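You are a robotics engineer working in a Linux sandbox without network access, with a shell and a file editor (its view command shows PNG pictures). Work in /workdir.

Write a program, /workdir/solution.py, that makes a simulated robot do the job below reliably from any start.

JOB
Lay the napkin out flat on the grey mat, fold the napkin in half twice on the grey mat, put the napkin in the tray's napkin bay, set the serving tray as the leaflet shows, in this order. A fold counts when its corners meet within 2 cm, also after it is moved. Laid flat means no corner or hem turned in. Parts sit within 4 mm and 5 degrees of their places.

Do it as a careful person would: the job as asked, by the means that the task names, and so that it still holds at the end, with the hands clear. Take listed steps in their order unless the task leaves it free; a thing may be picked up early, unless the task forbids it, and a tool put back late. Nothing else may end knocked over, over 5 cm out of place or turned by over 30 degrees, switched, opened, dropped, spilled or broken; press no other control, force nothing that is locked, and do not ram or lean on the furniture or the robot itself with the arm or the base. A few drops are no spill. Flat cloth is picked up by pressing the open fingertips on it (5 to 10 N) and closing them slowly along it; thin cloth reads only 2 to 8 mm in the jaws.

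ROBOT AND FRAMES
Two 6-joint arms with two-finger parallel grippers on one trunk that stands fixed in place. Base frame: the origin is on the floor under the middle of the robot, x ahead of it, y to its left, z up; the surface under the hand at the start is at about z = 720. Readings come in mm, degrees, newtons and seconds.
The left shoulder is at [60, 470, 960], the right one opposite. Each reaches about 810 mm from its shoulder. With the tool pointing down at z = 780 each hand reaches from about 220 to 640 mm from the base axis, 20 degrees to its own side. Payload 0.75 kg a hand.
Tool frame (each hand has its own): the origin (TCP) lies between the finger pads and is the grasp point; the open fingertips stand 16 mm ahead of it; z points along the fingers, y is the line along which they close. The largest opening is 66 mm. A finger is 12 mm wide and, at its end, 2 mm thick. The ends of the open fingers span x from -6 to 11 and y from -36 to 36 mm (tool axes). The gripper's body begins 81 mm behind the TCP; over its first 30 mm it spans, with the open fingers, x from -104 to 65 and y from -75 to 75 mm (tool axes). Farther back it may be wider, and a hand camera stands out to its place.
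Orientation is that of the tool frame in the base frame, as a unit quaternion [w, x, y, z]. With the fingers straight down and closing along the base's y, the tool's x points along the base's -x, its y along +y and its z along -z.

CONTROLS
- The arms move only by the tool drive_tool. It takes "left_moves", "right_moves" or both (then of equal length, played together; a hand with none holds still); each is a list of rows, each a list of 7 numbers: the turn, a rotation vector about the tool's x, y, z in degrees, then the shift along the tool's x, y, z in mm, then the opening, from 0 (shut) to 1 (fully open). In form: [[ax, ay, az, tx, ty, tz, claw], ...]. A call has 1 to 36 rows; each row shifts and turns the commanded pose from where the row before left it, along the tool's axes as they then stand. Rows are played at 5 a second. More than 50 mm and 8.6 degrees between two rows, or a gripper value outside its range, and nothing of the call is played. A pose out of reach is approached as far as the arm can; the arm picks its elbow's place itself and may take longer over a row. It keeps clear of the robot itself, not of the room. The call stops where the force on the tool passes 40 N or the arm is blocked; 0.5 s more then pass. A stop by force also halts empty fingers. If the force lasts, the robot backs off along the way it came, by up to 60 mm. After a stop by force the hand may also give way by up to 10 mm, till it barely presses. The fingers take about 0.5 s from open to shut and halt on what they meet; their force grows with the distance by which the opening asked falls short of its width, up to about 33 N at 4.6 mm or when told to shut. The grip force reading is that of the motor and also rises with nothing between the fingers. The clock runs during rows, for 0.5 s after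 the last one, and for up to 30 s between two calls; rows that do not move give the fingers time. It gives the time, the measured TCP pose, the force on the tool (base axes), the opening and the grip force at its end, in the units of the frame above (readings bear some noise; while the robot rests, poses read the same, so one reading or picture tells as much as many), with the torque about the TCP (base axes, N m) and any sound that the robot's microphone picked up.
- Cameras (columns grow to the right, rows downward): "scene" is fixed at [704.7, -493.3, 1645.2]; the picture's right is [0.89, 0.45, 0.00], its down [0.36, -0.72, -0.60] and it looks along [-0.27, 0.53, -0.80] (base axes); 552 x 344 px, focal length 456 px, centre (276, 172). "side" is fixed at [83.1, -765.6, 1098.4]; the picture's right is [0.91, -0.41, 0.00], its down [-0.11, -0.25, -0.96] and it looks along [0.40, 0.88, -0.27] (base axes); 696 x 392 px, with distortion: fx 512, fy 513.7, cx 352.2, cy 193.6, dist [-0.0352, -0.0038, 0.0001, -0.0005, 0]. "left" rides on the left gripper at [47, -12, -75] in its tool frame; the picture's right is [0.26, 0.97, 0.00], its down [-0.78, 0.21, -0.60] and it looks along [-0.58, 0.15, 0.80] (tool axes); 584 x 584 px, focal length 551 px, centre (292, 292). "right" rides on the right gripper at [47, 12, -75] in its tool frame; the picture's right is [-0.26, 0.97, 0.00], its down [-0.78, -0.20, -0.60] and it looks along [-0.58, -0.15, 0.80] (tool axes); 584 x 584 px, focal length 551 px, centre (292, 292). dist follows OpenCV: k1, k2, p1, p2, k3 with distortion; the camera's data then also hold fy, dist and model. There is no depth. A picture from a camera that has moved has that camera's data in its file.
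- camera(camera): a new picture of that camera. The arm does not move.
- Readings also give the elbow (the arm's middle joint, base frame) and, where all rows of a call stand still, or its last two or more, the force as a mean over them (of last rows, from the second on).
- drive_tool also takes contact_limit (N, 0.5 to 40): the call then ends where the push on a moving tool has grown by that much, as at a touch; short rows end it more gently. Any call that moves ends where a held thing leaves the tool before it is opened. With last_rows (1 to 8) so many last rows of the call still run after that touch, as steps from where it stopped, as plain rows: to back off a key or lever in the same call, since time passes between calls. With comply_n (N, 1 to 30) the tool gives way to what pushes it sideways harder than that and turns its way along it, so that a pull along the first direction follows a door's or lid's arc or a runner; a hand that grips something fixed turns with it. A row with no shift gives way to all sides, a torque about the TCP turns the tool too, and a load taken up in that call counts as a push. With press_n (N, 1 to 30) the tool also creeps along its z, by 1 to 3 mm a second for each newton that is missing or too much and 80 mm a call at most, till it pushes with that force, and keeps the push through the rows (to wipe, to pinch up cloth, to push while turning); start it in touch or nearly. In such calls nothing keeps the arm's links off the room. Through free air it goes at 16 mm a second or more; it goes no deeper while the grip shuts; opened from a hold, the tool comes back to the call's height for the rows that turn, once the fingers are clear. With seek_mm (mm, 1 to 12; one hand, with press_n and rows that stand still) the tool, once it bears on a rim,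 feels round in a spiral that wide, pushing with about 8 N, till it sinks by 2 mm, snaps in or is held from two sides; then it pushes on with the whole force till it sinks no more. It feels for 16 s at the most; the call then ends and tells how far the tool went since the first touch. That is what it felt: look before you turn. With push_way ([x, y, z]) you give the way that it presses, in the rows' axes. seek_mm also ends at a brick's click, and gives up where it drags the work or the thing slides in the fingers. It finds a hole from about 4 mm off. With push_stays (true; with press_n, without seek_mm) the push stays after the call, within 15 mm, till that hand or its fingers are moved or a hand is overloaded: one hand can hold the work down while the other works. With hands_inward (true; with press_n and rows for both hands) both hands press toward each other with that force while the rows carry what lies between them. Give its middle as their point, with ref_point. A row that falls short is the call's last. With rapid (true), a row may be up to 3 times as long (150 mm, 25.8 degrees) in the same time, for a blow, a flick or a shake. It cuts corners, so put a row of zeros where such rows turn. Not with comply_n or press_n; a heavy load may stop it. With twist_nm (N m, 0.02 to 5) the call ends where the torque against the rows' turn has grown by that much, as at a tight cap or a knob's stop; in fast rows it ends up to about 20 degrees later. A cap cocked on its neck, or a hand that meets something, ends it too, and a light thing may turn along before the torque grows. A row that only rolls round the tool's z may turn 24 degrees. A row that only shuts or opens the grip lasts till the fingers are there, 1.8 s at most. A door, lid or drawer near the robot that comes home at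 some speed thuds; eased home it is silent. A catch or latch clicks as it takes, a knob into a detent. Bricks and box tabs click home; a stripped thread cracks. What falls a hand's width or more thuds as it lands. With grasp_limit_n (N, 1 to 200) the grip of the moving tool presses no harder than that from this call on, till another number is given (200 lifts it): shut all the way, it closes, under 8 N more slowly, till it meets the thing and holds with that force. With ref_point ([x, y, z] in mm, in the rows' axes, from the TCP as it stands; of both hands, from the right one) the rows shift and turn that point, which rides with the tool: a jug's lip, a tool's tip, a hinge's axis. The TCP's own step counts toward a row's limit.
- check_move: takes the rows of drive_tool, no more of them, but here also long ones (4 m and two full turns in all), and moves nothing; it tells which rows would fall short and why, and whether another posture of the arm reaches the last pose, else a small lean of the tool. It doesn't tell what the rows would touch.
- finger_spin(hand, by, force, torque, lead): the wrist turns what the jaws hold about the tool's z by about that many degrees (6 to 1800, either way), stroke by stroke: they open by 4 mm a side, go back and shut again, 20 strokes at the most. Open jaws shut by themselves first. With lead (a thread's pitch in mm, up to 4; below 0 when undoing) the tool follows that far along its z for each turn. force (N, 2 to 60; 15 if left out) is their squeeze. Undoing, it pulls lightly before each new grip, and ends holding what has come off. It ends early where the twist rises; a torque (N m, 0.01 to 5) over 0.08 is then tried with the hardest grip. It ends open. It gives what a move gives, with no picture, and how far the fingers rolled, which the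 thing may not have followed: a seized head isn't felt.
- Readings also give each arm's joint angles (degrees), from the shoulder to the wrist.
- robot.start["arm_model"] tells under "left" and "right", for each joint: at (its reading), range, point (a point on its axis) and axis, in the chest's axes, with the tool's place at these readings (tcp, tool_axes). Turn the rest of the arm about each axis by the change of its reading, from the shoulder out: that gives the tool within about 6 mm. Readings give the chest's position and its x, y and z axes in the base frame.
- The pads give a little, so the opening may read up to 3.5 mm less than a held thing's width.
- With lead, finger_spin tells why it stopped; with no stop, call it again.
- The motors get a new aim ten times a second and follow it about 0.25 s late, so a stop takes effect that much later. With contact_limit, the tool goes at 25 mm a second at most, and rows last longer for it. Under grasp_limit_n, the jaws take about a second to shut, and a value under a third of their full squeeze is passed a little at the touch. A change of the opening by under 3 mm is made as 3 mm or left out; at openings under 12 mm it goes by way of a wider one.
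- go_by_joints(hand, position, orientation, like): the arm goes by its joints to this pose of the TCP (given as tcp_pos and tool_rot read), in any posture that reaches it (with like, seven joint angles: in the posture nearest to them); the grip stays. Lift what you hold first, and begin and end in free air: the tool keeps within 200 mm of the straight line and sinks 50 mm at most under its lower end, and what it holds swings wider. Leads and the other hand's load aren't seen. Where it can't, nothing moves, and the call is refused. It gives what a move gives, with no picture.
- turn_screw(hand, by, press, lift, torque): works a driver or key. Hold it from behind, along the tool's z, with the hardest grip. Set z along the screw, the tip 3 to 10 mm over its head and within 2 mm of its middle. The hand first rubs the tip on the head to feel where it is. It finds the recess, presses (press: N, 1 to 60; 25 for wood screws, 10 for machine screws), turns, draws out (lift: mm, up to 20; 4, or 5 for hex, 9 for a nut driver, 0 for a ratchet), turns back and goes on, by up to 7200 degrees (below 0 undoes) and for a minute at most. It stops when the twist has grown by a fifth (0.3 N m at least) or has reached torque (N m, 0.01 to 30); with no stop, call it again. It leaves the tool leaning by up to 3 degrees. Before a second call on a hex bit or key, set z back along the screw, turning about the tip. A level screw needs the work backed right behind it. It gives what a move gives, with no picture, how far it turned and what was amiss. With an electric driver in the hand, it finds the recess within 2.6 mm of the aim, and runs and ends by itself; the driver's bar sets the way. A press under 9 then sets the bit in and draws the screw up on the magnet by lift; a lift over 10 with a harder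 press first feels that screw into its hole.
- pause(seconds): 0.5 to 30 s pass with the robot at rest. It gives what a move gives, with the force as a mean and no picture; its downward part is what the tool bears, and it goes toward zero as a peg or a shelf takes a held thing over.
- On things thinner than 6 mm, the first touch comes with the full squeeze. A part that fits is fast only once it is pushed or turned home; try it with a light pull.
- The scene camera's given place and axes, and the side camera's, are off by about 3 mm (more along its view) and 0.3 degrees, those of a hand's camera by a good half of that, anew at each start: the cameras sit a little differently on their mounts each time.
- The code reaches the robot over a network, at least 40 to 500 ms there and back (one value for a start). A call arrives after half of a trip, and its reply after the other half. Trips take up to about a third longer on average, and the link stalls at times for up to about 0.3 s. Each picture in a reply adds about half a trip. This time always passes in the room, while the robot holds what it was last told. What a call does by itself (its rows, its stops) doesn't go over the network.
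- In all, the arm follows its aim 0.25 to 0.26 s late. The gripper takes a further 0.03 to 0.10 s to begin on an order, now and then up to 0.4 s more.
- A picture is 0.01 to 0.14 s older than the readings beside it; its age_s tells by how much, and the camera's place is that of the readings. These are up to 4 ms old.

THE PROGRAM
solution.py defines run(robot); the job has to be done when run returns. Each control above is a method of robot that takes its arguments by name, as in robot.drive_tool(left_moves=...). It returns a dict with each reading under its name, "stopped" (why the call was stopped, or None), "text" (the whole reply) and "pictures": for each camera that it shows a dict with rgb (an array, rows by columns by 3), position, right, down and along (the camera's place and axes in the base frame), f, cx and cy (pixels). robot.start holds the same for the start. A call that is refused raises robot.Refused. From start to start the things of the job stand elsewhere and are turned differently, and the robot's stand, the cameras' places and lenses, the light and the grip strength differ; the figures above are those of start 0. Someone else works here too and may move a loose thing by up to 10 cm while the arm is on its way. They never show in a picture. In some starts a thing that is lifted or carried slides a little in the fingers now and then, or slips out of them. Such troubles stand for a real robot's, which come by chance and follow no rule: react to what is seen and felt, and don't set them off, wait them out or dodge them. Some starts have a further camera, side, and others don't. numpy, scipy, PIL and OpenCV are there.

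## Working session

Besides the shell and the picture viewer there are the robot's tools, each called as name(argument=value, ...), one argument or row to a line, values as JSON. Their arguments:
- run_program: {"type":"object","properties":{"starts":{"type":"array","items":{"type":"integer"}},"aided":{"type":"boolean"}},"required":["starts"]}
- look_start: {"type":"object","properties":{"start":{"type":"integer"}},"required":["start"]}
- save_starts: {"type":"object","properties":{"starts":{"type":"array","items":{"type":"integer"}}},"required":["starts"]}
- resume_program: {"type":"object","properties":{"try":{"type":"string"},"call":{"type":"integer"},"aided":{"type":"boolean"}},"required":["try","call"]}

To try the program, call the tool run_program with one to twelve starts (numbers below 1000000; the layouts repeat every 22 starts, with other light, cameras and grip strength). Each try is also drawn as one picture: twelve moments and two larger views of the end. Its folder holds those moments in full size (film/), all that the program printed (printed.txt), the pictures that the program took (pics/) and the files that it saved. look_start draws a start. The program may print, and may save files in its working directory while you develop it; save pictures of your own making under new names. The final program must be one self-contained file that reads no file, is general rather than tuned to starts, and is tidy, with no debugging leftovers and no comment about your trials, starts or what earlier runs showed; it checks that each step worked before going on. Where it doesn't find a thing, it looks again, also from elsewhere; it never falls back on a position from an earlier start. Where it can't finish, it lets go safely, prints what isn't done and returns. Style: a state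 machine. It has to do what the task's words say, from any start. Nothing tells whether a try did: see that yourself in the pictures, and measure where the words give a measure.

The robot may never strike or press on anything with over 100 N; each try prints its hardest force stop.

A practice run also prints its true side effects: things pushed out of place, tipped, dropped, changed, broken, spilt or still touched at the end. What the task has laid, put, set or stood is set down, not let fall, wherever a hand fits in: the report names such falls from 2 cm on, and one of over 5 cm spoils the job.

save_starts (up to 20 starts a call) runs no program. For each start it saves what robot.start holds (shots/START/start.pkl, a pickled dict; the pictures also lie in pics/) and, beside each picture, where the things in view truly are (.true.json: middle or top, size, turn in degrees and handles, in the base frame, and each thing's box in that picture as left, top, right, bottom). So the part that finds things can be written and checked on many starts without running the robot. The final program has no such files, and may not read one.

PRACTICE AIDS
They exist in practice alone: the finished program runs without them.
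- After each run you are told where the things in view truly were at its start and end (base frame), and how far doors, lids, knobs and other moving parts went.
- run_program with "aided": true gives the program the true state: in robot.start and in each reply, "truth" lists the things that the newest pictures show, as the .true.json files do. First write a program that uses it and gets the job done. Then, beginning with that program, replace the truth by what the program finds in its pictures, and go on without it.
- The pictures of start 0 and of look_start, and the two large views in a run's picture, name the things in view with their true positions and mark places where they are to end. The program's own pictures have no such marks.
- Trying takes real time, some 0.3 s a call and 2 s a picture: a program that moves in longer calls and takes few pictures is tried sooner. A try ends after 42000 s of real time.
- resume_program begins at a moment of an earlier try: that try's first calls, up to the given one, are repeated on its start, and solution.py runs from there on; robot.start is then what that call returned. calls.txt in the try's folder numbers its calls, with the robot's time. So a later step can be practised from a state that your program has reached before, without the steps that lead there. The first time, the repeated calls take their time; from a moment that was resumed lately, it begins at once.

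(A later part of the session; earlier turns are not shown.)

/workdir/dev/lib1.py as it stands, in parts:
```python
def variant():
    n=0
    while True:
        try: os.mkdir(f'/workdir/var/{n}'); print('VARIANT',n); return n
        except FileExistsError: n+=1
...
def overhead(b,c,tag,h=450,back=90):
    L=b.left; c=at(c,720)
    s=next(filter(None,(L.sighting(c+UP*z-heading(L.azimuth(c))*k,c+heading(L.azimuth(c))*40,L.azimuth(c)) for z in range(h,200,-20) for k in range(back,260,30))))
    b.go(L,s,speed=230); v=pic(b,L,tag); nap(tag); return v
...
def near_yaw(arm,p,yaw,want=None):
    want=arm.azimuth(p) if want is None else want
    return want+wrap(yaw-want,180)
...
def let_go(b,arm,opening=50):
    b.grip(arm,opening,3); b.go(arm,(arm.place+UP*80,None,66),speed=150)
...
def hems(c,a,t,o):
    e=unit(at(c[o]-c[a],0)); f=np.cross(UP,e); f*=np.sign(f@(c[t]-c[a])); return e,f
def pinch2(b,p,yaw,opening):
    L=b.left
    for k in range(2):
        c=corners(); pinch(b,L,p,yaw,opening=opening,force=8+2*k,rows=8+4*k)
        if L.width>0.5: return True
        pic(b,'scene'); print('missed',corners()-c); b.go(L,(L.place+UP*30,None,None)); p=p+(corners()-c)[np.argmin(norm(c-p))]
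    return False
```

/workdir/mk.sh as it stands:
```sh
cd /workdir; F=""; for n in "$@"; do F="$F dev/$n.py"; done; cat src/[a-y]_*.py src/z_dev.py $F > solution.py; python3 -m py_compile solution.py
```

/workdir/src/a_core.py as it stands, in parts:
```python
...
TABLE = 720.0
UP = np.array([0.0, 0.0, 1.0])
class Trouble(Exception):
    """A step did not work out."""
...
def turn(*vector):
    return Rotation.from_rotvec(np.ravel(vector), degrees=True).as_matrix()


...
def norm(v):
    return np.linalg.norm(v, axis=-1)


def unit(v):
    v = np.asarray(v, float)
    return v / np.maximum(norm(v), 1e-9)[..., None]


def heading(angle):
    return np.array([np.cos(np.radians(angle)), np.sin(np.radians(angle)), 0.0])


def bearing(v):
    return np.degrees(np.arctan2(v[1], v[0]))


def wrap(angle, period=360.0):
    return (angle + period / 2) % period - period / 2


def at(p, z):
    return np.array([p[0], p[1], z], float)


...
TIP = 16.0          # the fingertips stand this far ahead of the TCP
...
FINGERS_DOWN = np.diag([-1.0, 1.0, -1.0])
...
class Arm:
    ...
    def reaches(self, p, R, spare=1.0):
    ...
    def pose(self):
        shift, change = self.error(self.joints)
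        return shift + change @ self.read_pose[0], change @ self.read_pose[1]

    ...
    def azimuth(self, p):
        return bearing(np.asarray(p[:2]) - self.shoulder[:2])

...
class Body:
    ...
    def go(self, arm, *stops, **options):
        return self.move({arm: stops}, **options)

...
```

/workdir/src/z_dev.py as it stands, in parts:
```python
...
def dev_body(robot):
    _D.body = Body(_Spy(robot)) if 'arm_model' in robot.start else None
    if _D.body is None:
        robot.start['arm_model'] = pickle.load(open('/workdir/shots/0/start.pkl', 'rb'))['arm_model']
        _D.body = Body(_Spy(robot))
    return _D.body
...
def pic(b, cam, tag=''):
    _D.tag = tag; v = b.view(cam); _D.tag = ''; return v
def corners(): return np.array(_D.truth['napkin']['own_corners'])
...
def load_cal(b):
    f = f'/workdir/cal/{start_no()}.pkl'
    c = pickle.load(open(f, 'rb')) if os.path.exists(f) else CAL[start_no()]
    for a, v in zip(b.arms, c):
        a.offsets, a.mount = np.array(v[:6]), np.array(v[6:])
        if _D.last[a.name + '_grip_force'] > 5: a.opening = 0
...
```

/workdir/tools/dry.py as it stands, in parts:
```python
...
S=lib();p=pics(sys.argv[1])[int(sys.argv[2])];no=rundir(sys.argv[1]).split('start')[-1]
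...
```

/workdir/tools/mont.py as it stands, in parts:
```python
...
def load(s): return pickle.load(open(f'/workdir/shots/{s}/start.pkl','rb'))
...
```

```bash
cd /workdir && cat dev/lib1.py dev/c1.py dev/e13.py dev/e16.py dev/e17.py dev/e18.py
```

```text
def variant():
    n=0
    while True:
        try: os.mkdir(f'/workdir/var/{n}'); print('VARIANT',n); return n
        except FileExistsError: n+=1
def pinch(b,arm,p,yaw,opening=50,force=6,lean=0,rows=6,level=TABLE,tag=''):
    tip,R=arm.standing(at(p,level),yaw)
    b.go(arm,(tip+UP*50,R,opening)); 
    if tag: pic(b,arm,tag+' above')
    b.go(arm,(tip+UP*10,R,opening),speed=100); b.settle(arm,tip+UP*8,R,tries=1)
    way=[float(v) for v in R.T@-UP]
    b.grip(arm,opening,4,press_n=force,push_way=way)
    b.grip(arm,0,rows,press_n=force,push_way=way); show(arm,'pinched')
def unpinch(b,arm,opening=44,force=4,rows=5):
    way=[float(v) for v in arm.pose[1].T@-UP]
    b.grip(arm,0,3,press_n=force,push_way=way)
    b.grip(arm,opening,rows,press_n=force,push_way=way)
def survey(b,tag,c=(480,250)):
    L=b.left; c=at(c,720)
    for back in (60,100,140,180,220):
        s=L.sighting(c+UP*520-heading(L.azimuth(c))*back,c-heading(L.azimuth(c))*40,L.azimuth(c))
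        if s: break
    b.go(L,(L.place+UP*70,None,None),s,speed=230); v=pic(b,L,tag); nap(tag); return v
def look_hang(b,arm,grip,z,tag,dist=340):
    target=at(grip,z); base=bearing(target-arm.shoulder)
    stops=[(a,arm.sighting(target-heading(base+a)*dist,target)) for a in range(-80,81,5)]
    stops=[(a,s) for a,s in stops if s and (90 if z>1000 else 240)<s[0][0]<560]
    a0,a1=stops[0][0],stops[-1][0]; mid=np.clip(0,a0+40,a1-40) if a1-a0>80 else (a0+a1)/2
    V=[]
    for a in (mid-40,mid,mid+40):
        k=min(stops,key=lambda s:abs(s[0]-a)); b.go(arm,k[1],speed=240); V.append(pic(b,arm,f'{tag} {k[0]}'))
    return Hanging(V,grip)
def take_from_below(b,R,h):
    m,_=h.section(15); m=h.tip+np.clip(m-h.tip,-8,15)*[0.7,0.7,1]; Rr=R.aim(m,155)[1]; z=Rr[:,2]; p=m-z*8
    b.go(R,(p-z*70-UP*10,Rr,66)); b.go(R,(p-z*10,Rr,66),speed=120); b.settle(R,p,tries=1); pic(b,R,'below'); b.grip(R,0,2); show(R,'A')
def take_hem(b,L,h,height=60):
    m,e=h.section(height); print('section',m,e)
    best=None
    for s in (1,-1):
        for off in range(-40,41,10):
            for lean in (80,70,60):
                way=bearing(-s*e)+off; Rr=turn(0,0,way)@turn(0,-lean,0)@FINGERS_DOWN; p=m+s*e+heading(way)*5
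                if L.reaches(p,Rr) and L.reaches(p-Rr[:,2]*80,Rr):
                    cost=abs(off)+0.5*(80-lean)+0.6*max(0,abs(wrap(way-L.azimuth(p)))-30)
                    if best is None or cost<best[0]: best=(cost,p,Rr,off,lean,way)
    _,p,Rr,*r=best; print('hem',p,r); z=Rr[:,2]
    b.go(L,(p-z*80,Rr,66)); pic(b,L,'hem near'); b.go(L,(p-z*10,Rr,66),speed=120); b.settle(L,p,tries=1); pic(b,L,'hem at'); b.grip(L,0,2); show(L,'P')
def pair(b,pr,pl,leanL=0,leanR=60,rollR=0):
    pr=np.array(pr,float); pl=np.array(pl,float)
    return b.left.aim(pl,leanL,bearing(pr-pl)), b.right.aim(pr,leanR,b.right.azimuth(pr)+rollR)
def overhead(b,c,tag,h=450,back=90):
    L=b.left; c=at(c,720)
    s=next(filter(None,(L.sighting(c+UP*z-heading(L.azimuth(c))*k,c+heading(L.azimuth(c))*40,L.azimuth(c)) for z in range(h,200,-20) for k in range(back,260,30))))
    b.go(L,s,speed=230); v=pic(b,L,tag); nap(tag); return v
def inward(c,k):
    return unit(unit(at(c[(k+1)%4]-c[k],0))+unit(at(c[(k+3)%4]-c[k],0)))
def near_yaw(arm,p,yaw,want=None):
    want=arm.azimuth(p) if want is None else want
    return want+wrap(yaw-want,180)
def slide(b,arm,p,q,yaw,yaw2=None,opening=60,force=4,level=TABLE,step=20):
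    """press at p, slide to q"""
    yaw2=yaw if yaw2 is None else yaw2
    tip,R=arm.standing(at(p,level),yaw)
    b.go(arm,(tip+UP*50,R,opening)); b.go(arm,(tip+UP*8,R,opening),speed=100)
    way=[float(v) for v in R.T@-UP]
    b.grip(arm,opening,4,press_n=force,push_way=way); show(arm,'pressed')
    z=arm.place[2]; q,R2=arm.standing(at(q,level),yaw2)
    b.go(arm,(at(q,z),R2,opening),speed=step*5,press_n=force,push_way=way); show(arm,'slid')
    b.go(arm,(arm.place+UP*70,None,66))
def carry(b,arm,q,yaw,h=60,end=12,speed=110,bow=0,tag=None):
    """carry what is pinched so that the fingertips come over q"""
    p,R=arm.pose; p=p+R[:,2]*TIP; q=at(q,TABLE); side=np.cross(UP,unit(q-at(p,TABLE))); S=[]
    for t,z in ((0.08,0.55*h),(0.25,h),(0.5,h),(0.8,h),(0.95,0.6*h+0.4*end),(1,end)):
        s=at(p+(q-p)*t+side*bow*np.sin(np.pi*t),TABLE+z); S.append((*arm.standing(s,yaw,0),None))
    if tag:
        b.go(arm,*S[:3],speed=speed); pic(b,'scene',tag+' mid'); nap('mid'); b.go(arm,*S[3:],speed=speed); pic(b,'scene',tag+' end')
    else: b.go(arm,*S,speed=speed)
    nap('carried'); show(arm)
def let_go(b,arm,opening=50):
    b.grip(arm,opening,3); b.go(arm,(arm.place+UP*80,None,66),speed=150)
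def sweep(b,q,yaw,yaw2,h,pivot=None,end=12,speed=110,tag=None):
    L=b.left; p,R=L.pose; p=at(p+R[:,2]*TIP,TABLE); q=at(q,TABLE); S=[]
    for s,z in ((0.06,0.4*h),(0.2,0.8*h),(0.4,h),(0.6,h),(0.8,0.8*h),(0.95,0.35*h+0.6*end),(1,end)):
        if pivot is None: x=p+(q-p)*s+UP*z
        else:
            o=at(pivot,TABLE); r=norm(p-o)+(norm(q-o)-norm(p-o))*s; w=bearing(p-o)+wrap(bearing(q-o)-bearing(p-o))*s
            x=o+heading(w)*np.sqrt(r*r-z*z)+UP*z
        S.append((*L.standing(x,yaw+(yaw2-yaw)*min(1,s*1.2),0),None))
    b.go(L,*S,speed=speed)
    if tag: pic(b,'scene',tag); nap(tag); show(L)
def hems(c,a,t,o):
    e=unit(at(c[o]-c[a],0)); f=np.cross(UP,e); f*=np.sign(f@(c[t]-c[a])); return e,f
def pinch2(b,p,yaw,opening):
    L=b.left
    for k in range(2):
        c=corners(); pinch(b,L,p,yaw,opening=opening,force=8+2*k,rows=8+4*k)
        if L.width>0.5: return True
        pic(b,'scene'); print('missed',corners()-c); b.go(L,(L.place+UP*30,None,None)); p=p+(corners()-c)[np.argmin(norm(c-p))]
    return False
def run(robot):
    b=dev_body(robot); L,R=b.arms
    print([ (a.chain(a.joints)[0]-a.place, a.solve(*a.pose)-a.joints) for a in b.arms])
    V=[]; log=[]
    plan=[(((300,330,1080),-10,-30),((230,-280,1050),-5,10)),
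          (((250,170,1060),0,10),((330,-330,1020),-15,60)),
          (((430,330,980),-15,-95),((260,-170,940),5,-20)),
          (((330,110,940),15,-40),((470,-330,960),0,110)),
          (((300,400,1000),0,-30),((300,-40,1030),5,20)),
          (((300,400,1000),0,-30),((380,-60,930),25,70)),
          (((400,30,960),20,0),((300,-400,1000),0,30)),
          (((480,120,1000),10,-130),((380,-330,900),15,40)),
          ]
    last=(None,None)
    for l,r in plan:
        b.go_both([l],[r],speed=240); 
        for a,s,o in zip(b.arms,(l,r),last):
            log.append((a.name,a.solve(*a.command),a.joints))
            if s!=o: V.append(pic(b,a))
        last=(l,r)
    t=time.time();print(calibrate(b.arms,V),time.time()-t)
    for a in b.arms: print(a.offsets.round(2).tolist(),a.mount.round(2).tolist())
    pickle.dump(log,open('log.pkl','wb'))
    pic(b,'scene')
def run(robot):
    b=dev_body(robot); L,R=b.arms; load_cal(b)
    pic(b,'scene'); nap(); t=_D.truth['napkin']
    p=np.array([*t['centre'][:2],772.])
    Rr=L.aim(p-UP*10,5)[1]; z=Rr[:,2]
    b.go_both([(p-z*90,Rr,66)],[R.aim((260,-300,1050),50,None,66)])
    b.go(L,(p,Rr,66),speed=120); b.grip(L,0,2); show(L,'heap')
    H=np.array([320,130,1400.])
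    b.go(L,L.aim(p+UP*220,40),L.aim(H,80),speed=200); 
    h=look_hang(b,R,L.place,H[2]-300,'A'); nap(); print('tip',h.tip,h.sure,h.section(15))
    if h.tip[2]<1070:
        b.go(L,L.aim(H+UP*min(170,1090-h.tip[2]),90)); h=look_hang(b,R,L.place,1110,'A2'); nap(); print('tip',h.tip,h.sure,h.section(15))
    take_from_below(b,R,h); nap()
    if R.width<0.5: return
    n=L.place[2]-R.place[2]; G=np.array([340,40,1410.])
    b.go_both([L.aim(R.place+[0,n*0.65,n*0.4],60),L.aim(G+[0,n*0.6,-n*0.55],50)],[R.aim(R.place+[0,-20,40],110),R.aim(G,90)],speed=200)
    b.grip(L,66,1); b.go(L,L.aim(L.place+[-30,100,-60],50)); b.wait(1)
    h=look_hang(b,L,R.place,G[2]-490,'P',290); nap(); print('tip',h.tip,h.sure,h.section(15))
    take_hem(b,L,h); nap()
    chord=norm(L.place-R.place); print('chord',chord)
    b.go_both([L.aim((400,420,1020),40,-90),L.aim((560,545,1060),0,-90)],[R.aim((360,80,1250),70),R.aim((500,75,1060),60)],speed=170); b.wait(0.5)
    pic(b,'scene','stretch'); nap(); show(L); show(R)
def run(robot):
    b=dev_body(robot); L,R=b.arms; load_cal(b)
    n=300; S=[]
    for az,h in ((72,n+15),(68.5,n-35),(61,n-160),(57,45)):
        v=heading(az); S.append(pair(b,at(R.shoulder+v*765,max(720+h,900)),at(R.shoulder+v*(765+(456 if h>100 else 420)),720+h),leanR=70))
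    print([s[0][0] for s in S],[s[1][0] for s in S])
    b.go_both([S[0][0]],[S[0][1]],speed=150); b.wait(0.5); nap('hang')
    b.go_both([s[0] for s in S[1:]],[s[1] for s in S[1:]],speed=130); nap('laid'); show(L); show(R)
    b.grip(L,66,2); b.go(L,L.aim(L.place+[0,30,120],0,None)); 
    overhead(b,(430,450),'double'); pic(b,'scene')
def run(robot):
    b=dev_body(robot); L,R=b.arms; load_cal(b); v=variant()
    pic(b,'scene'); c=corners(); d=inward(c,2); e1=unit(at(c[1]-c[2],0)); e3=unit(at(c[3]-c[2],0))
    p,yaw=[(c[2]+d*42,bearing(d)-90),(c[2]+d*30,bearing(d)),(c[2]+e3*32+e1*12,bearing(e3)-90)][v]
    pinch(b,L,p,yaw,opening=40); pic(b,L,'pinched'); nap('pinched'); rel=yaw-bearing(e1)
    b.go(L,L.aim(L.place+UP*80+e1*20,0,yaw),speed=120); pic(b,L,'lifted'); nap('lifted'); show(L)
    if corners()[2][2]<750: return
    a=np.array([620,55,1120.]); e=np.array([258,155,800.]); u=unit(at(a-e,0)); w=np.array([-u[1],u[0],0]); span=348-(p-c[2])@e1*0.7
    def both(pr,zl=None,leanL=0,rollR=0):
        return L.aim(at(pr+w*span,zl or pr[2]),leanL,bearing(-w)+rel),R.aim(pr,70,R.azimuth(pr)+rollR)
    s0=both(a+UP*10,leanL=0)
    b.go_both([L.aim((520,450,1080),0,-100+rel),s0[0]],[R.aim((500,120,1100),70),s0[1]],speed=170); b.wait(1.5)
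    nap('curtain'); pic(b,'scene','curtain'); show(L); show(R)
    S=[both(a-u*30-UP*8),both(a-u*200-UP*170,rollR=(0,-25,25)[v]),both(e,765,rollR=(0,-50,50)[v])]
    b.go_both([s[0] for s in S],[s[1] for s in S],speed=150); nap('laid'); show(L); show(R); pic(b,'scene','laid')
    b.drive({a:[(*a.command,w) for w in (33,66)] for a in b.arms})
    b.go_both([L.aim(L.place+UP*130,0,None)],[R.aim(R.place+[0,-60,100],70)])
    b.go(R,R.aim((260,-250,1050),50))
    overhead(b,(470,290),'flat',h=520); pic(b,'scene')
def run(robot):
    b=dev_body(robot); L,R=b.arms; load_cal(b); pic(b,'scene'); nap()
    a=np.array([620,55,1120.]); e=np.array([268,165,790.]); u=unit(at(a-e,0)); w=np.array([-u[1],u[0],0]); span=340
    def both(pr,zl=None,leanR=70,rollR=0):
        return L.aim(at(pr+w*span,zl or pr[2]),0,bearing(-w)),R.aim(pr,leanR,R.azimuth(pr)+rollR)
    S=[both(a-u*30-UP*8),both(a-u*200-UP*170,None,55,25),both(e,760,35,50)]
    b.go_both([s[0] for s in S],[s[1] for s in S],speed=150); show(L); show(R); pic(b,'scene','laid'); nap('laid')
    b.drive({a:[(*a.command,w) for w in (33,66)] for a in b.arms})
    b.go_both([L.aim(L.place+UP*130,0,None)],[R.aim(R.place+[0,-30,130],45)])
    b.go(R,R.aim((260,-250,1050),50))
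    overhead(b,(470,290),'flat',h=520); c=corners()
    p=c[3]*0.6+c[2]*0.4+unit(c[0]-c[3])*35
    if not L.standing(at(p,720),-100): p=np.array([520,430,0])
    slide(b,L,p,np.array([490,735,0]),-100,-90); overhead(b,(470,550),'slid',h=520); pic(b,'scene')
```

```bash
cd /workdir && cat dev/e22.py dev/e23.py; ls dev tools runs; cat tools/fv.py tools/tv.py tools/mv.py tools/dry.py tools/geo.py
```

```text
def run(robot):
    b=dev_body(robot); L,R=b.arms; load_cal(b); v=variant(); pic(b,'scene'); c=corners()
    e,f=hems(c,0,1,3)
    if v==0:
        d=unit(e+f); yaw=bearing(-d); p=c[0]+d*26; yaw2=-128; q=c[1]+heading(52)*20
    else:
        yaw=bearing(-f); p=c[0]+e*24+f*6; yaw2=yaw-45; q=c[1]+heading(60)*20
    if not pinch2(b,p,yaw,36): return
    sweep(b,q,yaw,yaw2,80,tag='A'); let_go(b,L,40); overhead(b,(450,540),'first',h=400); c=corners()
    e,f=hems(c,3,2,0)
    if v==0:
        d=unit(e+f); yaw=bearing(-d); p=c[3]+d*26; yaw2=90; q=c[2]+heading(-90)*24
    else:
        yaw=bearing(-f); p=c[3]+e*24+f*6; yaw2=0; q=c[2]+heading(-90)*20
    if not pinch2(b,p,yaw,36): return
    sweep(b,q,yaw,yaw2,90,pivot=c[0],tag='B'); let_go(b,L,40); overhead(b,(420,540),'second',h=400)
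def run(robot):
    b=dev_body(robot); L,R=b.arms; load_cal(b); v=variant(); pic(b,'scene'); c=corners()
    e,f=hems(c,3,2,0); d=unit(e+f); E=unit(at(c[1]-c[2],0)); F=np.cross(UP,E)
    rot=wrap(bearing(E)-bearing(e))
    if v==0: yaw=near_yaw(L,c[3],bearing(d)+90,-90); p=c[3]+d*26; yaw2=yaw+rot+70; q=c[2]+unit(E+F)*36; op=40
    if v==1: yaw=near_yaw(L,c[3],bearing(e),-120); p=c[3]+f*22+e*9; yaw2=yaw+rot; q=c[2]+E*9+F*30; op=36
    if v==2: yaw=bearing(-d); p=c[3]+d*22; yaw2=yaw+rot; q=c[2]+E*18+F*20; op=30
    print(yaw,yaw2,q)
    if not pinch2(b,p,yaw,op): return
    pic(b,L,'pinched')
    sweep(b,q,yaw,yaw2,140,pivot=c[0],tag='B'); let_go(b,L,40); overhead(b,(380,570),'second',h=480,back=30)
dev:
base.py
c1.py
e1.py
e10.py
e11.py
e12.py
e13.py
e14.py
e15.py
e16.py
e17.py
e18.py
e19.py
e2.py
e20.py
e21.py
e22.py
e23.py
e3.py
e4.py
e5.py
e6.py
e7.py
e8.py
e9.py
lib1.py

runs:
003_start0
004_start0
005_start0
006_start0
007_start0
008_start0
009_start0
010_start0
010_start10
010_start3
011_start0
012_start0
013_start3
014_start3
015_start3
016_start3
017_start3
018_start3
019_start3
020_start3
021_start3
022_start0
022_start10
022_start3
023_start0
023_start10
023_start3
024_start10
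025_start3
026_start0
026_start10
026_start3
027_start10
028_start10
029_start10
030_start10
031_start10
032_start10
033_start10
034_start10
035_start10
036_start10
037_start10
038_start10
039_start10
040_start10
041_start10
042_start10
043_start10
044_start10
045_start10
046_start10

tools:
ba.py
ba1.py
dry.py
fv.py
geo.py
mont.py
mv.py
th.py
tv.py
zone.py
zone2.py
"""fv.py "[runs]" "[idx]" : scene pictures cropped round the napkin, hand pictures as top views"""
import sys;sys.path.insert(0,'/workdir/tools')
from geo import *
S=lib();ims=[];idx=eval(sys.argv[2]);N=int(sys.argv[3]) if len(sys.argv)>3 else 330
box=eval(sys.argv[4]) if len(sys.argv)>4 else (220,720,320,820)
for r in eval(sys.argv[1]):
    P=pics(r)
    for i in idx:
        if i>=len(P): ims.append(np.zeros((N,N,3),np.uint8)); continue
        p=P[i]
        if p['cam'] in('scene','side'):
            v=mkview(S,p);u=v.project(np.array([[x,y,z] for x in box[:2] for y in box[2:] for z in (720,800)]));c=(u.min(0)+u.max(0))/2;w=np.ptp(u,axis=0).max()*0.85
            k=N/w; im=cv2.warpAffine(p['rgb'],np.array([[k,0,N/2-k*c[0]],[0,k,N/2-k*c[1]]]),(N,N),flags=cv2.INTER_CUBIC)
            n=tr(p,'napkin')
            for j,q in enumerate(v.project(np.array(n['own_corners'])) if n else []):
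                q=((q-c)*k+N/2).astype(int);cv2.circle(im,tuple(map(int,q)),3,(0,255,255),1);cv2.putText(im,str(j),(int(q[0])+5,int(q[1])),0,0.45,(0,255,255),1)
        else: im=topview(S,p,box,(box[1]-box[0])/N)
        im=im.copy();cv2.putText(im,f"{r}:{i} {p['tag']}",(3,N-6),0,0.5,(255,255,0),1);ims.append(im)
mont(ims,int(sys.argv[5]) if len(sys.argv)>5 else len(idx),'/workdir/view/m.png')
import sys;sys.path.insert(0,'/workdir/tools')
from geo import *
S=lib();P=pics(sys.argv[1]);idx=eval(sys.argv[2]);cols=int(sys.argv[3]);res=float(sys.argv[4]);box=eval(sys.argv[5]) if len(sys.argv)>5 else (250,750,0,600)
mont([lab(topview(S,P[i],box,res),f"{i} {P[i]['tag']}") for i in idx if i<len(P)],cols,'/workdir/view/m.png')
import sys;sys.path.insert(0,'/workdir/tools')
from geo import *
import mont as M_
S=lib()
d=sys.argv[1]
P=pics(d); idx=eval(sys.argv[2]) if len(sys.argv)>2 else range(len(P))
cols=int(sys.argv[3]) if len(sys.argv)>3 else 4
sc=float(sys.argv[4]) if len(sys.argv)>4 else 0.6
mont([lab(marked(S,P[i]),f"{i} {P[i]['tag']}") for i in idx if i<len(P)],cols,'/workdir/view/m.png',sc)
"""dry.py RUN[:start] PICINDEX : run solution.py on a kinematic dummy from the state of that picture"""
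import sys,os,tempfile,runpy;sys.path.insert(0,'/workdir/tools')
from geo import *
S=lib();p=pics(sys.argv[1])[int(sys.argv[2])];no=rundir(sys.argv[1]).split('start')[-1]
class Fake:
    class Refused(Exception): pass
    def __init__(s):
        s.st=dict(p['read']); s.st['truth']=p['truth'] or []; s.start=dict(s.st); s.start['arm_model']=load(0)['arm_model']
        s.arms={n:S.Arm(n,s.start) for n in('left','right')}; s.pose={n:a.read_pose for n,a in s.arms.items()}
    def rep(s): return dict(s.st,stopped=None,text='')
    def drive_tool(s,**kw):
        for n,a in s.arms.items():
            P,R=s.pose[n]
            for r in kw.get(n+'_moves',[]):
                P=P+R@r[3:6]; R=R@S.turn(r[:3]); s.st[n+'_grip_width']=max(r[6]*66,1.2)
                if not a.reaches(P,R,0): print('  dry: unreachable',n,P,a.solve(P,R))
            s.pose[n]=(P,R); q=a.solve(P,R); x,y,z,w=Rot.from_matrix(R).as_quat()
            s.st.update({n+'_tcp_pos':P,n+'_tool_rot':[w,x,y,z],n+'_joint angles':np.insert(q,2,0)})
        s.st['time']+=0.5+0.2*len(kw.get('left_moves',kw.get('right_moves')))
        return s.rep()
    def pause(s,seconds): return s.rep()
    def camera(s,camera): return dict(pictures={camera:{k:p[k] for k in('rgb','position','right','down','along','f','cx','cy')}},truth=p['truth'],text='')
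d=tempfile.mkdtemp(suffix='_start'+no); os.chdir(d)
runpy.run_path('/workdir/solution.py')['run'](Fake())
import sys;sys.path.insert(0,'/workdir/tools')
from mont import *
from scipy.spatial.transform import Rotation as Rot
from scipy.optimize import least_squares
np.set_printoptions(suppress=True,precision=2,linewidth=200)
def camR(p):
    R=np.array([p['right'],p['down'],p['along']]).T
    u,_,vt=np.linalg.svd(R); return u@vt
def proj(p,X,R=None,C=None):
    R=camR(p) if R is None else R; C=p['position'] if C is None else C
    c=(np.atleast_2d(X)-C)@R
    x=c[:,:2]/c[:,2:]
    if 'dist' in p:
        k=p['dist'];r2=(x**2).sum(1,keepdims=True);x=x*(1+k[0]*r2+k[1]*r2**2)
    return x*[p['f'],p.get('fy',p['f'])]+[p['cx'],p['cy']]
def circ(c,r,n=40):
    a=np.linspace(0,2*np.pi,n);return np.c_[c[0]+r*np.cos(a),c[1]+r*np.sin(a),np.full(n,c[2])]
def trayT(t):
    a=np.radians(t['yaw']+90);R=np.array([[np.cos(a),-np.sin(a),0],[np.sin(a),np.cos(a),0],[0,0,1]])
    return lambda X:np.atleast_2d(X)@R.T+[t['centre'][0],t['centre'][1],0]
def draw(im,p,X,col=(0,255,255),R=None,C=None,s=1):
    R_=camR(p) if R is None else R; C_=p['position'] if C is None else C
    if (((X-C_)@R_)[:,2]<10).any(): return
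    u=proj(p,X,R,C)
    cv2.polylines(im,[np.round((u*s-0.5)*16).astype(np.int32)],False,col,1,cv2.LINE_AA,4)
def overlay(p,T,R=None,C=None):
    im=p['rgb'].copy();f=trayT(T['serving tray'])
    rect=np.array([[-165,-135,740],[165,-135,740],[165,135,740],[-165,135,740],[-165,-135,740.]])
    for i in range(4): draw(im,p,f(np.linspace(rect[i],rect[i+1],2)),R=R,C=C)
    for k,r,z in [('salt pot',22,766),('oregano pot',22,766),('pepper pot',22,766),('oil cruet',11,815),('blue lid',22,728),('green lid',22,728),('black lid',22,728),('yellow stopper',11.5,744)]:
        draw(im,p,circ([*T[k]['centre'][:2],z],r),R=R,C=C)
    return im
def ortho(p,x0,x1,y0,y1,z,res=1.0,f=None,R=None,C=None):
    xs=np.arange(x1,x0,-res);ys=np.arange(y1,y0,-res)
    X=np.stack([*np.meshgrid(xs,ys,indexing='ij'),np.full((len(xs),len(ys)),float(z))],-1).reshape(-1,3)
    if f: X=f(X)
    u=(proj(p,X,R,C)-0.5).reshape(len(xs),len(ys),2).astype(np.float32)
    return cv2.remap(p['rgb'],u[...,0],u[...,1],cv2.INTER_CUBIC)
def grid(im,x1,y1,res,step=50):
    im=im.copy()
    for x in np.arange(np.floor(x1/step)*step,x1-im.shape[0]*res,-step):
        r=int((x1-x)/res);cv2.line(im,(0,r),(12,r),(0,255,255),1);cv2.putText(im,str(int(x)),(14,r+4),0,0.4,(0,255,255),1)
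    for y in np.arange(np.floor(y1/step)*step,y1-im.shape[1]*res,-step):
        r=int((y1-y)/res);cv2.line(im,(r,0),(r,12),(0,255,255),1);cv2.putText(im,str(int(y)),(r-10,24),0,0.4,(0,255,255),1)
    return im
import types
def lib():
    m=types.ModuleType('lib'); src=''.join(open(f).read() for f in sorted(glob.glob('/workdir/src/[a-y]_*.py')))
    exec(compile(src,'lib','exec'),m.__dict__); return m
_model=load(0)['arm_model']
def mkview(S,p):
    arm=None
    if p['cam'] in('left','right'):
        st=dict(p['read']);st['arm_model']=_model
        arm=S.Arm(p['cam'],st)
        if 'cal' in p: arm.offsets,arm.mount=p['cal'][p['cam']]
    return S.View(p['cam'],p,arm)
def tr(p,name):
    for t in p['truth'] or []:
        if t['name']==name: return t
def marked(S,p):
    v=mkview(S,p);im=p['rgb'].copy();n=tr(p,'napkin')
    if n:
        for k,u in enumerate(v.project(np.array(n['own_corners']))):
            if abs(u).max()<3000:
                cv2.circle(im,tuple(int(x) for x in u),6,(0,255,255),1);cv2.putText(im,str(k),(int(u[0])+7,int(u[1])),0,0.5,(0,255,255),1)
    return im
def vortho(v,x0,x1,y0,y1,z=721,res=1.0):
    xs=np.arange(x1,x0,-res);ys=np.arange(y1,y0,-res)
    X=np.stack([*np.meshgrid(xs,ys,indexing='ij'),np.full((len(xs),len(ys)),float(z))],-1)
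    u=v.project(X).astype(np.float32)
    return cv2.remap(v.rgb,u[...,0],u[...,1],cv2.INTER_CUBIC)
def topview(S,p,box=(250,750,0,600),res=1.0):
    im=grid(vortho(mkview(S,p),*box,721,res),box[1],box[3],res);n=tr(p,'napkin')
    if n:
        for k,c in enumerate(n['own_corners']):
            u=(int((box[3]-c[1])/res),int((box[1]-c[0])/res));cv2.circle(im,u,4,(0,255,255),1);cv2.putText(im,str(k),(u[0]+5,u[1]),0,0.5,(0,255,255),1)
    return im
```

View /workdir/start0/pics/000_scene.png

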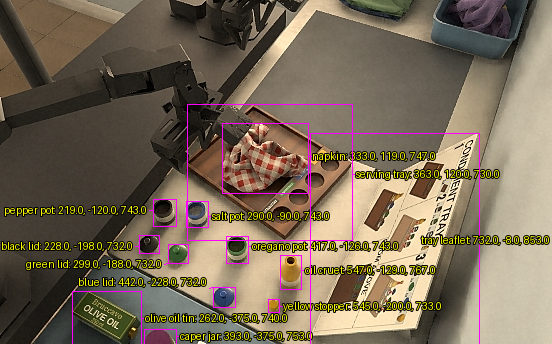

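View /workdir/view/m.png

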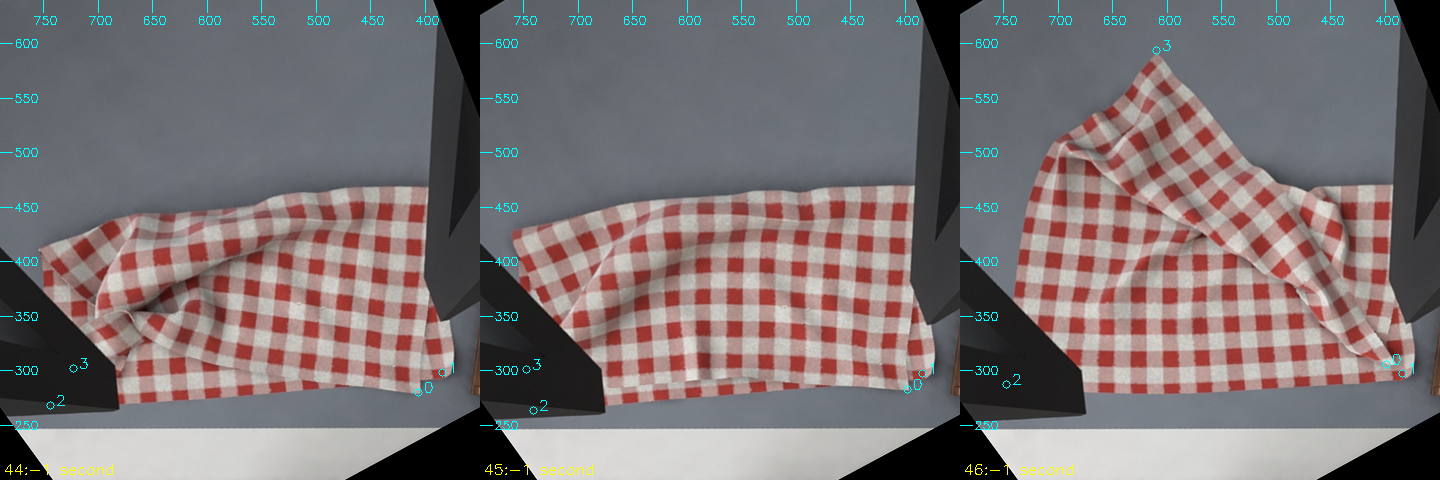

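```bash
cd /workdir && for r in 039 041 042 045; do echo == $r; cut -c1-190 runs/${r}_start10/printed.txt | head -20; done; cat dev/e21.py | head -30; python3 - <<E
import pickle
s=pickle.load(open('shots/0/start.pkl','rb'))
print(s['arm_model']['left']['range'])
E
```

```text
== 039
VARIANT 2
[6] t=141.3 real=12 pinched left [282.6 716.  737.3] lean 0.6 side 0.3 yaw 1.4 w 2.0 F [-3.2 -3.8  9. ]
[8] t=143.9 real=22 mid NAP [[649, 398, 721], [279, 403, 739], [273, 581, 770], [575, 765, 721]] open 0.77 top 798.0 {}
[10] t=146.7 real=31 carried NAP [[650, 402, 721], [279, 396, 739], [278, 446, 722], [491, 720, 721]] open 0.62 top 753.0 {}
[10] t=146.7 real=31  left [296.9 433.3 745.7] lean -0.4 side 0.5 yaw 1.4 w 2.0 F [-3.3  1.2  4.3]
[14] t=152.9 real=42 first NAP [[650, 402, 721], [279, 395, 739], [273, 439, 722], [491, 720, 721]] open 0.62 top 753.0 {}
== 041
VARIANT 1
[6] t=163.3 real=16 pinched left [514.1 694.4 737.1] lean 1.1 side 0.1 yaw 52.0 w 2.0 F [-2.1 -0.9  8.9]
[8] t=165.9 real=26 mid NAP [[651, 410, 721], [280, 394, 739], [274, 446, 723], [582, 599, 791]] open 0.52 top 821.0 {}
[10] t=169.3 real=36 end NAP [[651, 393, 721], [280, 395, 739], [278, 478, 723], [646, 447, 722]] open 0.49 top 740.0 {}
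[10] t=169.3 real=36  left [634.3 431.9 740.9] lean -1.3 side 0.1 yaw 2.0 w 2.0 F [-14.7   1.4   2.7]
[14] t=177.0 real=48 second NAP [[651, 392, 721], [280, 395, 739], [277, 476, 723], [647, 450, 722]] open 0.49 top 739.0 {}
== 042
VARIANT 0
[6] t=146.7 real=31 pinched left [640.7 412.7 737.3] lean 0.9 side 0.1 yaw -42.4 w 2.2 F [-8.6  0.7 10.6]
[8] t=151.3 real=46 A NAP [[285, 388, 736], [297, 384, 739], [276, 746, 721], [585, 597, 721]] open 0.58 top 751.0 {}
[8] t=151.3 real=46  left [305.6 404.3 745.4] lean -0.0 side 0.4 yaw -127.8 w 2.2 F [ 2.4 -0.2  3.1]
[12] t=159.4 real=53 first NAP [[282, 393, 733], [298, 384, 739], [276, 746, 721], [585, 597, 721]] open 0.58 top 751.0 {}
[17] t=172.5 real=76 pinched left [564.6 601.7 737. ] lean 0.9 side 0.1 yaw -11.0 w 3.1 F [-3.6 -1.2 10.7]
[19] t=177.4 real=90 B NAP [[283, 400, 722], [299, 387, 739], [262, 749, 721], [305, 725, 723]] open 0.43 top 766.0 {}
[19] t=177.4 real=90  left [277.7 720.7 745.2] lean -0.1 side -0.0 yaw 89.7 w 1.4 F [-0.5 -1.3  3.3]
[23] t=184.2 real=99 second NAP [[283, 400, 722], [299, 387, 739], [260, 748, 721], [320, 710, 723]] open 0.45 top 758.0 {}
== 045
VARIANT 1
-146.04890567165475 -86.52221348020183 [306.5 738.8 721. ]
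[6] t=175.7 real=37 pinched left [571.4 615.1 737. ] lean 1.6 side 0.2 yaw -145.8 w 2.0 F [-4.7 -0.8 10.4]
[9] t=180.9 real=59 B NAP [[283, 398, 722], [298, 384, 739], [264, 741, 721], [317, 739, 724]] open 0.46 top 762.0 {}
[9] t=180.9 real=59  left [308.1 736.1 746.2] lean -0.4 side 0.2 yaw -86.9 w 2.0 F [1.9 1.8 2.3]
[13] t=187.9 real=69 second NAP [[283, 398, 722], [298, 384, 739], [264, 741, 721], [301, 747, 748]] open 0.48 top 757.0 {}
def run(robot):
    b=dev_body(robot); L,R=b.arms; load_cal(b); v=variant(); pic(b,'scene'); c=corners()
    a,t,o,along,inside=[(3,2,0,32,12),(3,0,2,12,32)][v]
    e=unit(at(c[o]-c[a],0)); f=np.cross(UP,e); f*=np.sign(f@(c[t]-c[a])); p=c[a]+e*along+f*inside
    E=unit(at(c[1]-c[t],0)); F=np.cross(UP,E); F*=np.sign(F@(c[t]-c[a]))
    yaw=near_yaw(L,p,bearing(f if v==0 else e),0); yaw2=yaw+wrap(bearing(E)-bearing(e))
    pinch(b,L,p,yaw,opening=40)
    p=at(L.place,720); q=at(c[t]+E*along-F*(inside-5),720); o=at(c[1],720); S=[]
    for s,z in ((0.06,40),(0.2,80),(0.4,100),(0.6,100),(0.8,80),(0.95,45),(1,12)):
        r=norm(p-o)+(norm(q-o)-norm(p-o))*s; w=bearing(p-o)+wrap(bearing(q-o)-bearing(p-o))*s
        S.append((*L.standing(o+heading(w)*np.sqrt(r*r-z*z)+UP*z,yaw+(yaw2-yaw)*s,0),None))
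    b.go(L,*S[:3],speed=110); pic(b,'scene','mid'); nap('mid'); b.go(L,*S[3:],speed=110); pic(b,'scene','end'); nap('end'); show(L)
    let_go(b,L); overhead(b,(450,540),'second',h=560)
[[-175.0, 175.0], [-104.0, 70.0], [0.0, 0.0], [2.0, 178.0], [-175.0, 175.0], [-105.0, 126.0], [-175.0, 175.0]]
```

```bash
cd /workdir && python3 tools/fv.py "['39','41','42']" "[-1]" 480 "(220,720,320,820)" 3; ls runs/042_start10/*.pkl
```

```text
runs/042_start10/p000.pkl
runs/042_start10/p001.pkl
runs/042_start10/p002.pkl
runs/042_start10/p003.pkl
runs/042_start10/p004.pkl
```

View /workdir/view/m.png

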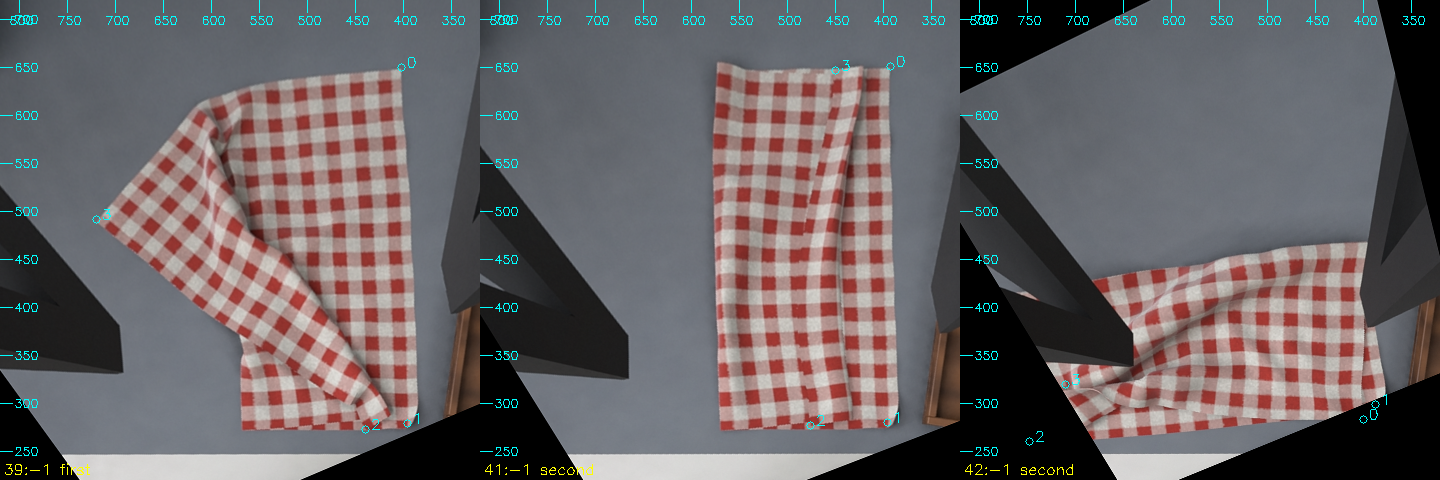

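```bash
cd /workdir && cat > dev/lib2.py <<'E'
def posed(L,spot,yaw,pitch_axis=None,pitch=0):
    """fingertips on spot; closing across yaw; pitched about an axis; leaning out as the reach demands"""
    out=np.cross(heading(L.azimuth(spot)),UP)
    for extra in sorted(range(-30,45,2),key=abs):
        R=turn(out*extra)@(turn(pitch_axis*pitch) if pitch else np.eye(3))@turn(0,0,yaw)@FINGERS_DOWN
        p=spot-R[:,2]*TIP
        if L.reaches(p,R,1.5): return p,R
    raise Trouble(f'no pose {spot} {yaw} {pitch}')
def arc(b,q,yaw,yaw2,h,pivot=None,end=12,speed=110,axis=None,pitch=0):
    L=b.left; p,R=L.pose; p=at(p+R[:,2]*TIP,TABLE); q=at(q,TABLE); S=[]
    for s,z in ((0.06,0.4*h),(0.2,0.8*h),(0.4,h),(0.6,h),(0.8,0.8*h),(0.95,0.35*h+0.6*end),(1,end)):
        if pivot is None: x=p+(q-p)*s+UP*z
        else:
            o=at(pivot,TABLE); r=norm(p-o)+(norm(q-o)-norm(p-o))*s; w=bearing(p-o)+wrap(bearing(q-o)-bearing(p-o))*s
            x=o+heading(w)*np.sqrt(r*r-z*z)+UP*z
        S.append((*posed(L,x,yaw+(yaw2-yaw)*min(1,s*1.2),axis,pitch*min(1,s*1.2)),None))
    b.go(L,*S,speed=speed)
    return S[-1]
def flip(b,a,t,o,ot,ke,kf,ie,jf,qe,qf,h,pitch=0,second=False,opening=36,end=12,want=None):
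    """corner a to corner t; closing along ke*e+kf*f; pinch at ie,jf; set at qe,qf"""
    L=b.left; c=corners(); e,f=hems(c,a,ot if second else t,o)
    if second: f=np.cross(UP,e); f*=np.sign(f@(c[t]-c[a]))
    E=unit(at(c[ot]-c[t],0)); F=np.cross(UP,E); F*=-np.sign(F@(c[t]-c[a]))
    p=c[a]+e*ie+f*jf; k=ke*e+kf*f; K=ke*E+kf*F
    rot=wrap(bearing(K)-bearing(k),180)
    yaw=near_yaw(L,p,bearing(k)+90,(L.azimuth(p)+(0 if want is None else want))-rot/2)
    if not pinch2(b,p,yaw,opening): raise Trouble('missed')
    q=c[t]+E*qe+F*qf
    s=arc(b,q,yaw,yaw+rot,h,c[o] if second else None,end=end,axis=np.cross(-UP,F),pitch=pitch)
    pic(b,'scene','set'); c=corners(); tip=L.place+L.pose[1][:,2]*TIP; M=np.array([E,F,UP])
    print('held: tips',M@(tip-c[t]),'corner',M@(c[a]-c[t]),'w',L.width)
    return M
def result(b,tag,M,pairs,c0=(470,480),h=500):
    overhead(b,c0,tag,h=h,back=40); c=corners()
    print('RESULT',tag,[(M@(c[a]-at(c[t],721))).round().tolist() for a,t in pairs],flush=True)
E
cat > dev/e24.py <<'E'
def run(robot):
    b=dev_body(robot); L,R=b.arms; load_cal(b); v=variant(); pic(b,'scene')
    G=[dict(ke=1,kf=-1,ie=18,jf=18,qe=14,qf=14,pitch=0),
       dict(ke=1,kf=0,ie=21,jf=8,qe=14,qf=6,pitch=0),
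       dict(ke=1,kf=-1,ie=18,jf=18,qe=18,qf=18,pitch=35),
       dict(ke=0,kf=1,ie=9,jf=20,qe=9,qf=34,pitch=35)][v]
    M=flip(b,2,1,3,0,h=60,**G); let_go(b,L,40); result(b,'first',M,[(2,1)])
    M=flip(b,3,0,2,1,h=100,second=True,**G); let_go(b,L,40); result(b,'second',M,[(2,1),(3,0)])
E
sh mk.sh lib1 lib2 e24; for i in 0 1 2 3; do [ $i = 0 ] && rm -rf var && mkdir var; python3 tools/dry.py 42 0 2>&1 | grep -v NAP | cut -c1-150 | tail -5; done; rm -rf var; mkdir var
```

```text
held: tips [14. 14. -7.] corner [-18.2 357.6 -18. ] w 1.2
RESULT first [[-18.0, 358.0, 0.0]]
[17] t=157.29999999999998 real=0 pinched left [617.8 748.9 743.5] lean 12.9 side 5.3 yaw 49.0 w 1.2 F [-0.6 -0.7 -4.3]
held: tips [14.1 14.1 11. ] corner [  9.7 374.4   0. ] w 1.2
RESULT second [[18.0, 358.0, 0.0], [10.0, 374.0, 0.0]]
                 ~~~~~^^^^^^^^^^^^^^^^^^^^^^^^^^^^^^^^^^^^^^^^^^^^^^^^^^
  File "/workdir/solution.py", line 638, in pinch
    tip,R=arm.standing(at(p,level),yaw)
    ^^^^^
TypeError: cannot unpack non-iterable NoneType object
held: tips [18. 18. -7.] corner [-18.2 357.6 -18. ] w 1.2
RESULT first [[-18.0, 358.0, 0.0]]
[17] t=158.1 real=0 pinched left [617.8 748.9 743.5] lean 12.9 side 5.3 yaw 49.0 w 1.2 F [-0.6 -0.7 -4.3]
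held: tips [18.1 18.1 11. ] corner [  9.7 374.4   0. ] w 1.2
RESULT second [[18.0, 358.0, 0.0], [10.0, 374.0, 0.0]]
held: tips [ 9. 34. -7.] corner [-18.2 357.6 -18. ] w 1.2
RESULT first [[-18.0, 358.0, 0.0]]
[17] t=157.29999999999998 real=0 pinched left [625.  750.1 743.4] lean 14.8 side -6.1 yaw 4.0 w 1.2 F [-0.6 -0.7 -4.3]
held: tips [ 9.1 34.1 11. ] corner [  9.7 374.4   0. ] w 1.2
RESULT second [[18.0, 358.0, 0.0], [10.0, 374.0, 0.0]]
```

resume_program(
  try="036_start10",
  call=71,
  aided=true,
)

```text
start 10: the program crashed; ended at 179 s after 26 calls; force stops 0; side effects: none; picture: runs/047_start10/film.png
truly, at the start (base frame, mm): napkin middle [393.0, 200.0, 747.0], its own corners [[318.0, 310.0, 727.0], [327.0, 138.0, 727.0], [386.0, 191.0, 797.0], [496.0, 282.0, 727.0]], 21% lying open; grey mat top [518.0, 570.0, 720.0], turned -90.0 degrees; tray's napkin bay top [384.0, 209.0, 726.0], turned -98.0 degrees; serving tray middle [423.0, 203.0, 730.0], turned -98.0 degrees; oil cruet middle [350.0, -143.0, 767.0], turned 151.0 degrees; yellow stopper middle [411.0, -47.0, 733.0], turned -2.0 degrees; salt pot middle [269.0, -73.0, 743.0], turned 100.0 degrees; blue lid middle [573.0, -166.0, 732.0], turned -26.0 degrees; oregano pot middle [427.0, -177.0, 743.0], turned 14.0 degrees; green lid middle [478.0, -9.0, 732.0], turned 55.0 degrees; pepper pot middle [255.0, -151.0, 743.0], turned -120.0 degrees; black lid middle [566.0, -64.0, 732.0], turned -8.0 degrees; brown carton back wall middle [368.0, -665.0, 731.0], turned to 178.0 degrees (shut 90.0, open 0.0); brown carton back top flap middle [454.0, -665.0, 731.0], turned to 0.0 degrees (shut 90.0, open 0.0); brown carton right wall middle [368.0, -700.0, 724.0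], turned to 2.0 degrees (shut 90.0, open 0.0); brown carton back bottom flap middle [281.0, -665.0, 731.0], turned to 0.0 degrees (shut 90.0, open 0.0)
truly, at the end (base frame, mm): napkin middle [434.0, 518.0, 725.0], its own corners [[660.0, 420.0, 721.0], [295.0, 361.0, 739.0], [256.0, 441.0, 727.0], [482.0, 733.0, 721.0]], 67% lying open; grey mat top [518.0, 570.0, 720.0], turned -90.0 degrees; tray's napkin bay top [384.0, 209.0, 726.0], turned -98.0 degrees; serving tray middle [423.0, 203.0, 730.0], turned -98.0 degrees; oil cruet middle [350.0, -143.0, 767.0], turned 151.0 degrees; yellow stopper middle [411.0, -47.0, 733.0], turned -2.0 degrees; salt pot middle [269.0, -73.0, 743.0], turned 100.0 degrees; blue lid middle [573.0, -166.0, 732.0], turned -26.0 degrees; oregano pot middle [427.0, -177.0, 743.0], turned 14.0 degrees; green lid middle [478.0, -9.0, 732.0], turned 55.0 degrees; pepper pot middle [255.0, -151.0, 743.0], turned -120.0 degrees; black lid middle [566.0, -64.0, 732.0], turned -8.0 degrees; folded t-shirt middle [421.0, 999.0, 751.0], turned -89.0 degrees; folded t-shirt middle [418.0, 1002.0, 730.0], turned -91.0 degrees; olive oil tin middle [312.0, -325.0, 740.0], turned 0.0 degrees; caper jar middle [443.0, -325.0, 753.0], turned -90.0 degrees
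truly, parts that move: brown carton back wall turns from 90 (shut) to 0 (open) degrees: 178 at the start, 178 to 178 on the way, 178 at the end; brown carton back top flap turns from 90 (shut) to 0 (open) degrees: 0 at the start, 0 to 0 on the way, 0 at the end; brown carton right wall turns from 90 (shut) to 0 (open) degrees: 2 at the start, 2 to 2 on the way, 2 at the end; brown carton back bottom flap turns from 90 (shut) to 0 (open) degrees: 0 at the start, 0 to 0 on the way, 0 at the end; brown carton left bottom flap turns from 90 (shut) to 0 (open) degrees: 0 at the start, 0 to 0 on the way, 0 at the end; brown carton left wall turns from 90 (shut) to 0 (open) degrees: 2 at the start, 2 to 2 on the way, 2 at the end
VARIANT 0
[6] t=146.2 real=54 pinched left [287.7 731.5 737. ] lean 0.7 side -0.3 yaw -41.0 w 2.2 F [-2.7 -3.8 10.9]
held: tips [  6.8  45.9 -10.6] corner [-8.4 25.2  0. ] w 2.2
[12] t=157.8 real=102 first NAP [[660, 418, 721], [295, 361, 739], [296, 381, 739], [448, 712, 721]] open 0.63 top 755.0 {}
RESULT first [[1.0, 20.0, 18.0]]
[17] t=166.8 real=128 pinched left [461.3 690.8 737.1] lean 1.0 side -0.0 yaw -69.7 w 0.0 F [-2.8 -1.8  9.8]
missed [[  1.   4.   0.]
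 [  0.   0.   0.]
 [-25.  32. -11.]
 [ 17.   6.   0.]]
[24] t=178.2 real=191 pinched left [479.7 701.7 737.1] lean 1.3 side -0.0 yaw -69.7 w 0.0 F [-4.9 -2.8 12. ]
missed [[ -1.  -1.   0.]
 [  0.   0.   0.]
 [-16.  31.  -3.]
 [ 20.  10.   0.]]
Traceback (most recent call last):
  File "solution.py", line 773, in run
    M=flip(b,3,0,2,1,h=100,second=True,**G); let_go(b,L,40); result(b,'second',M,[(2,1),(3,0)])
  File "solution.py", line 757, in flip
    if not pinch2(b,p,yaw,opening): raise Trouble('missed')
                                    ^^^^^^^^^^^^^^^^^^^^^^^
<run_path>.Trouble: missed
```

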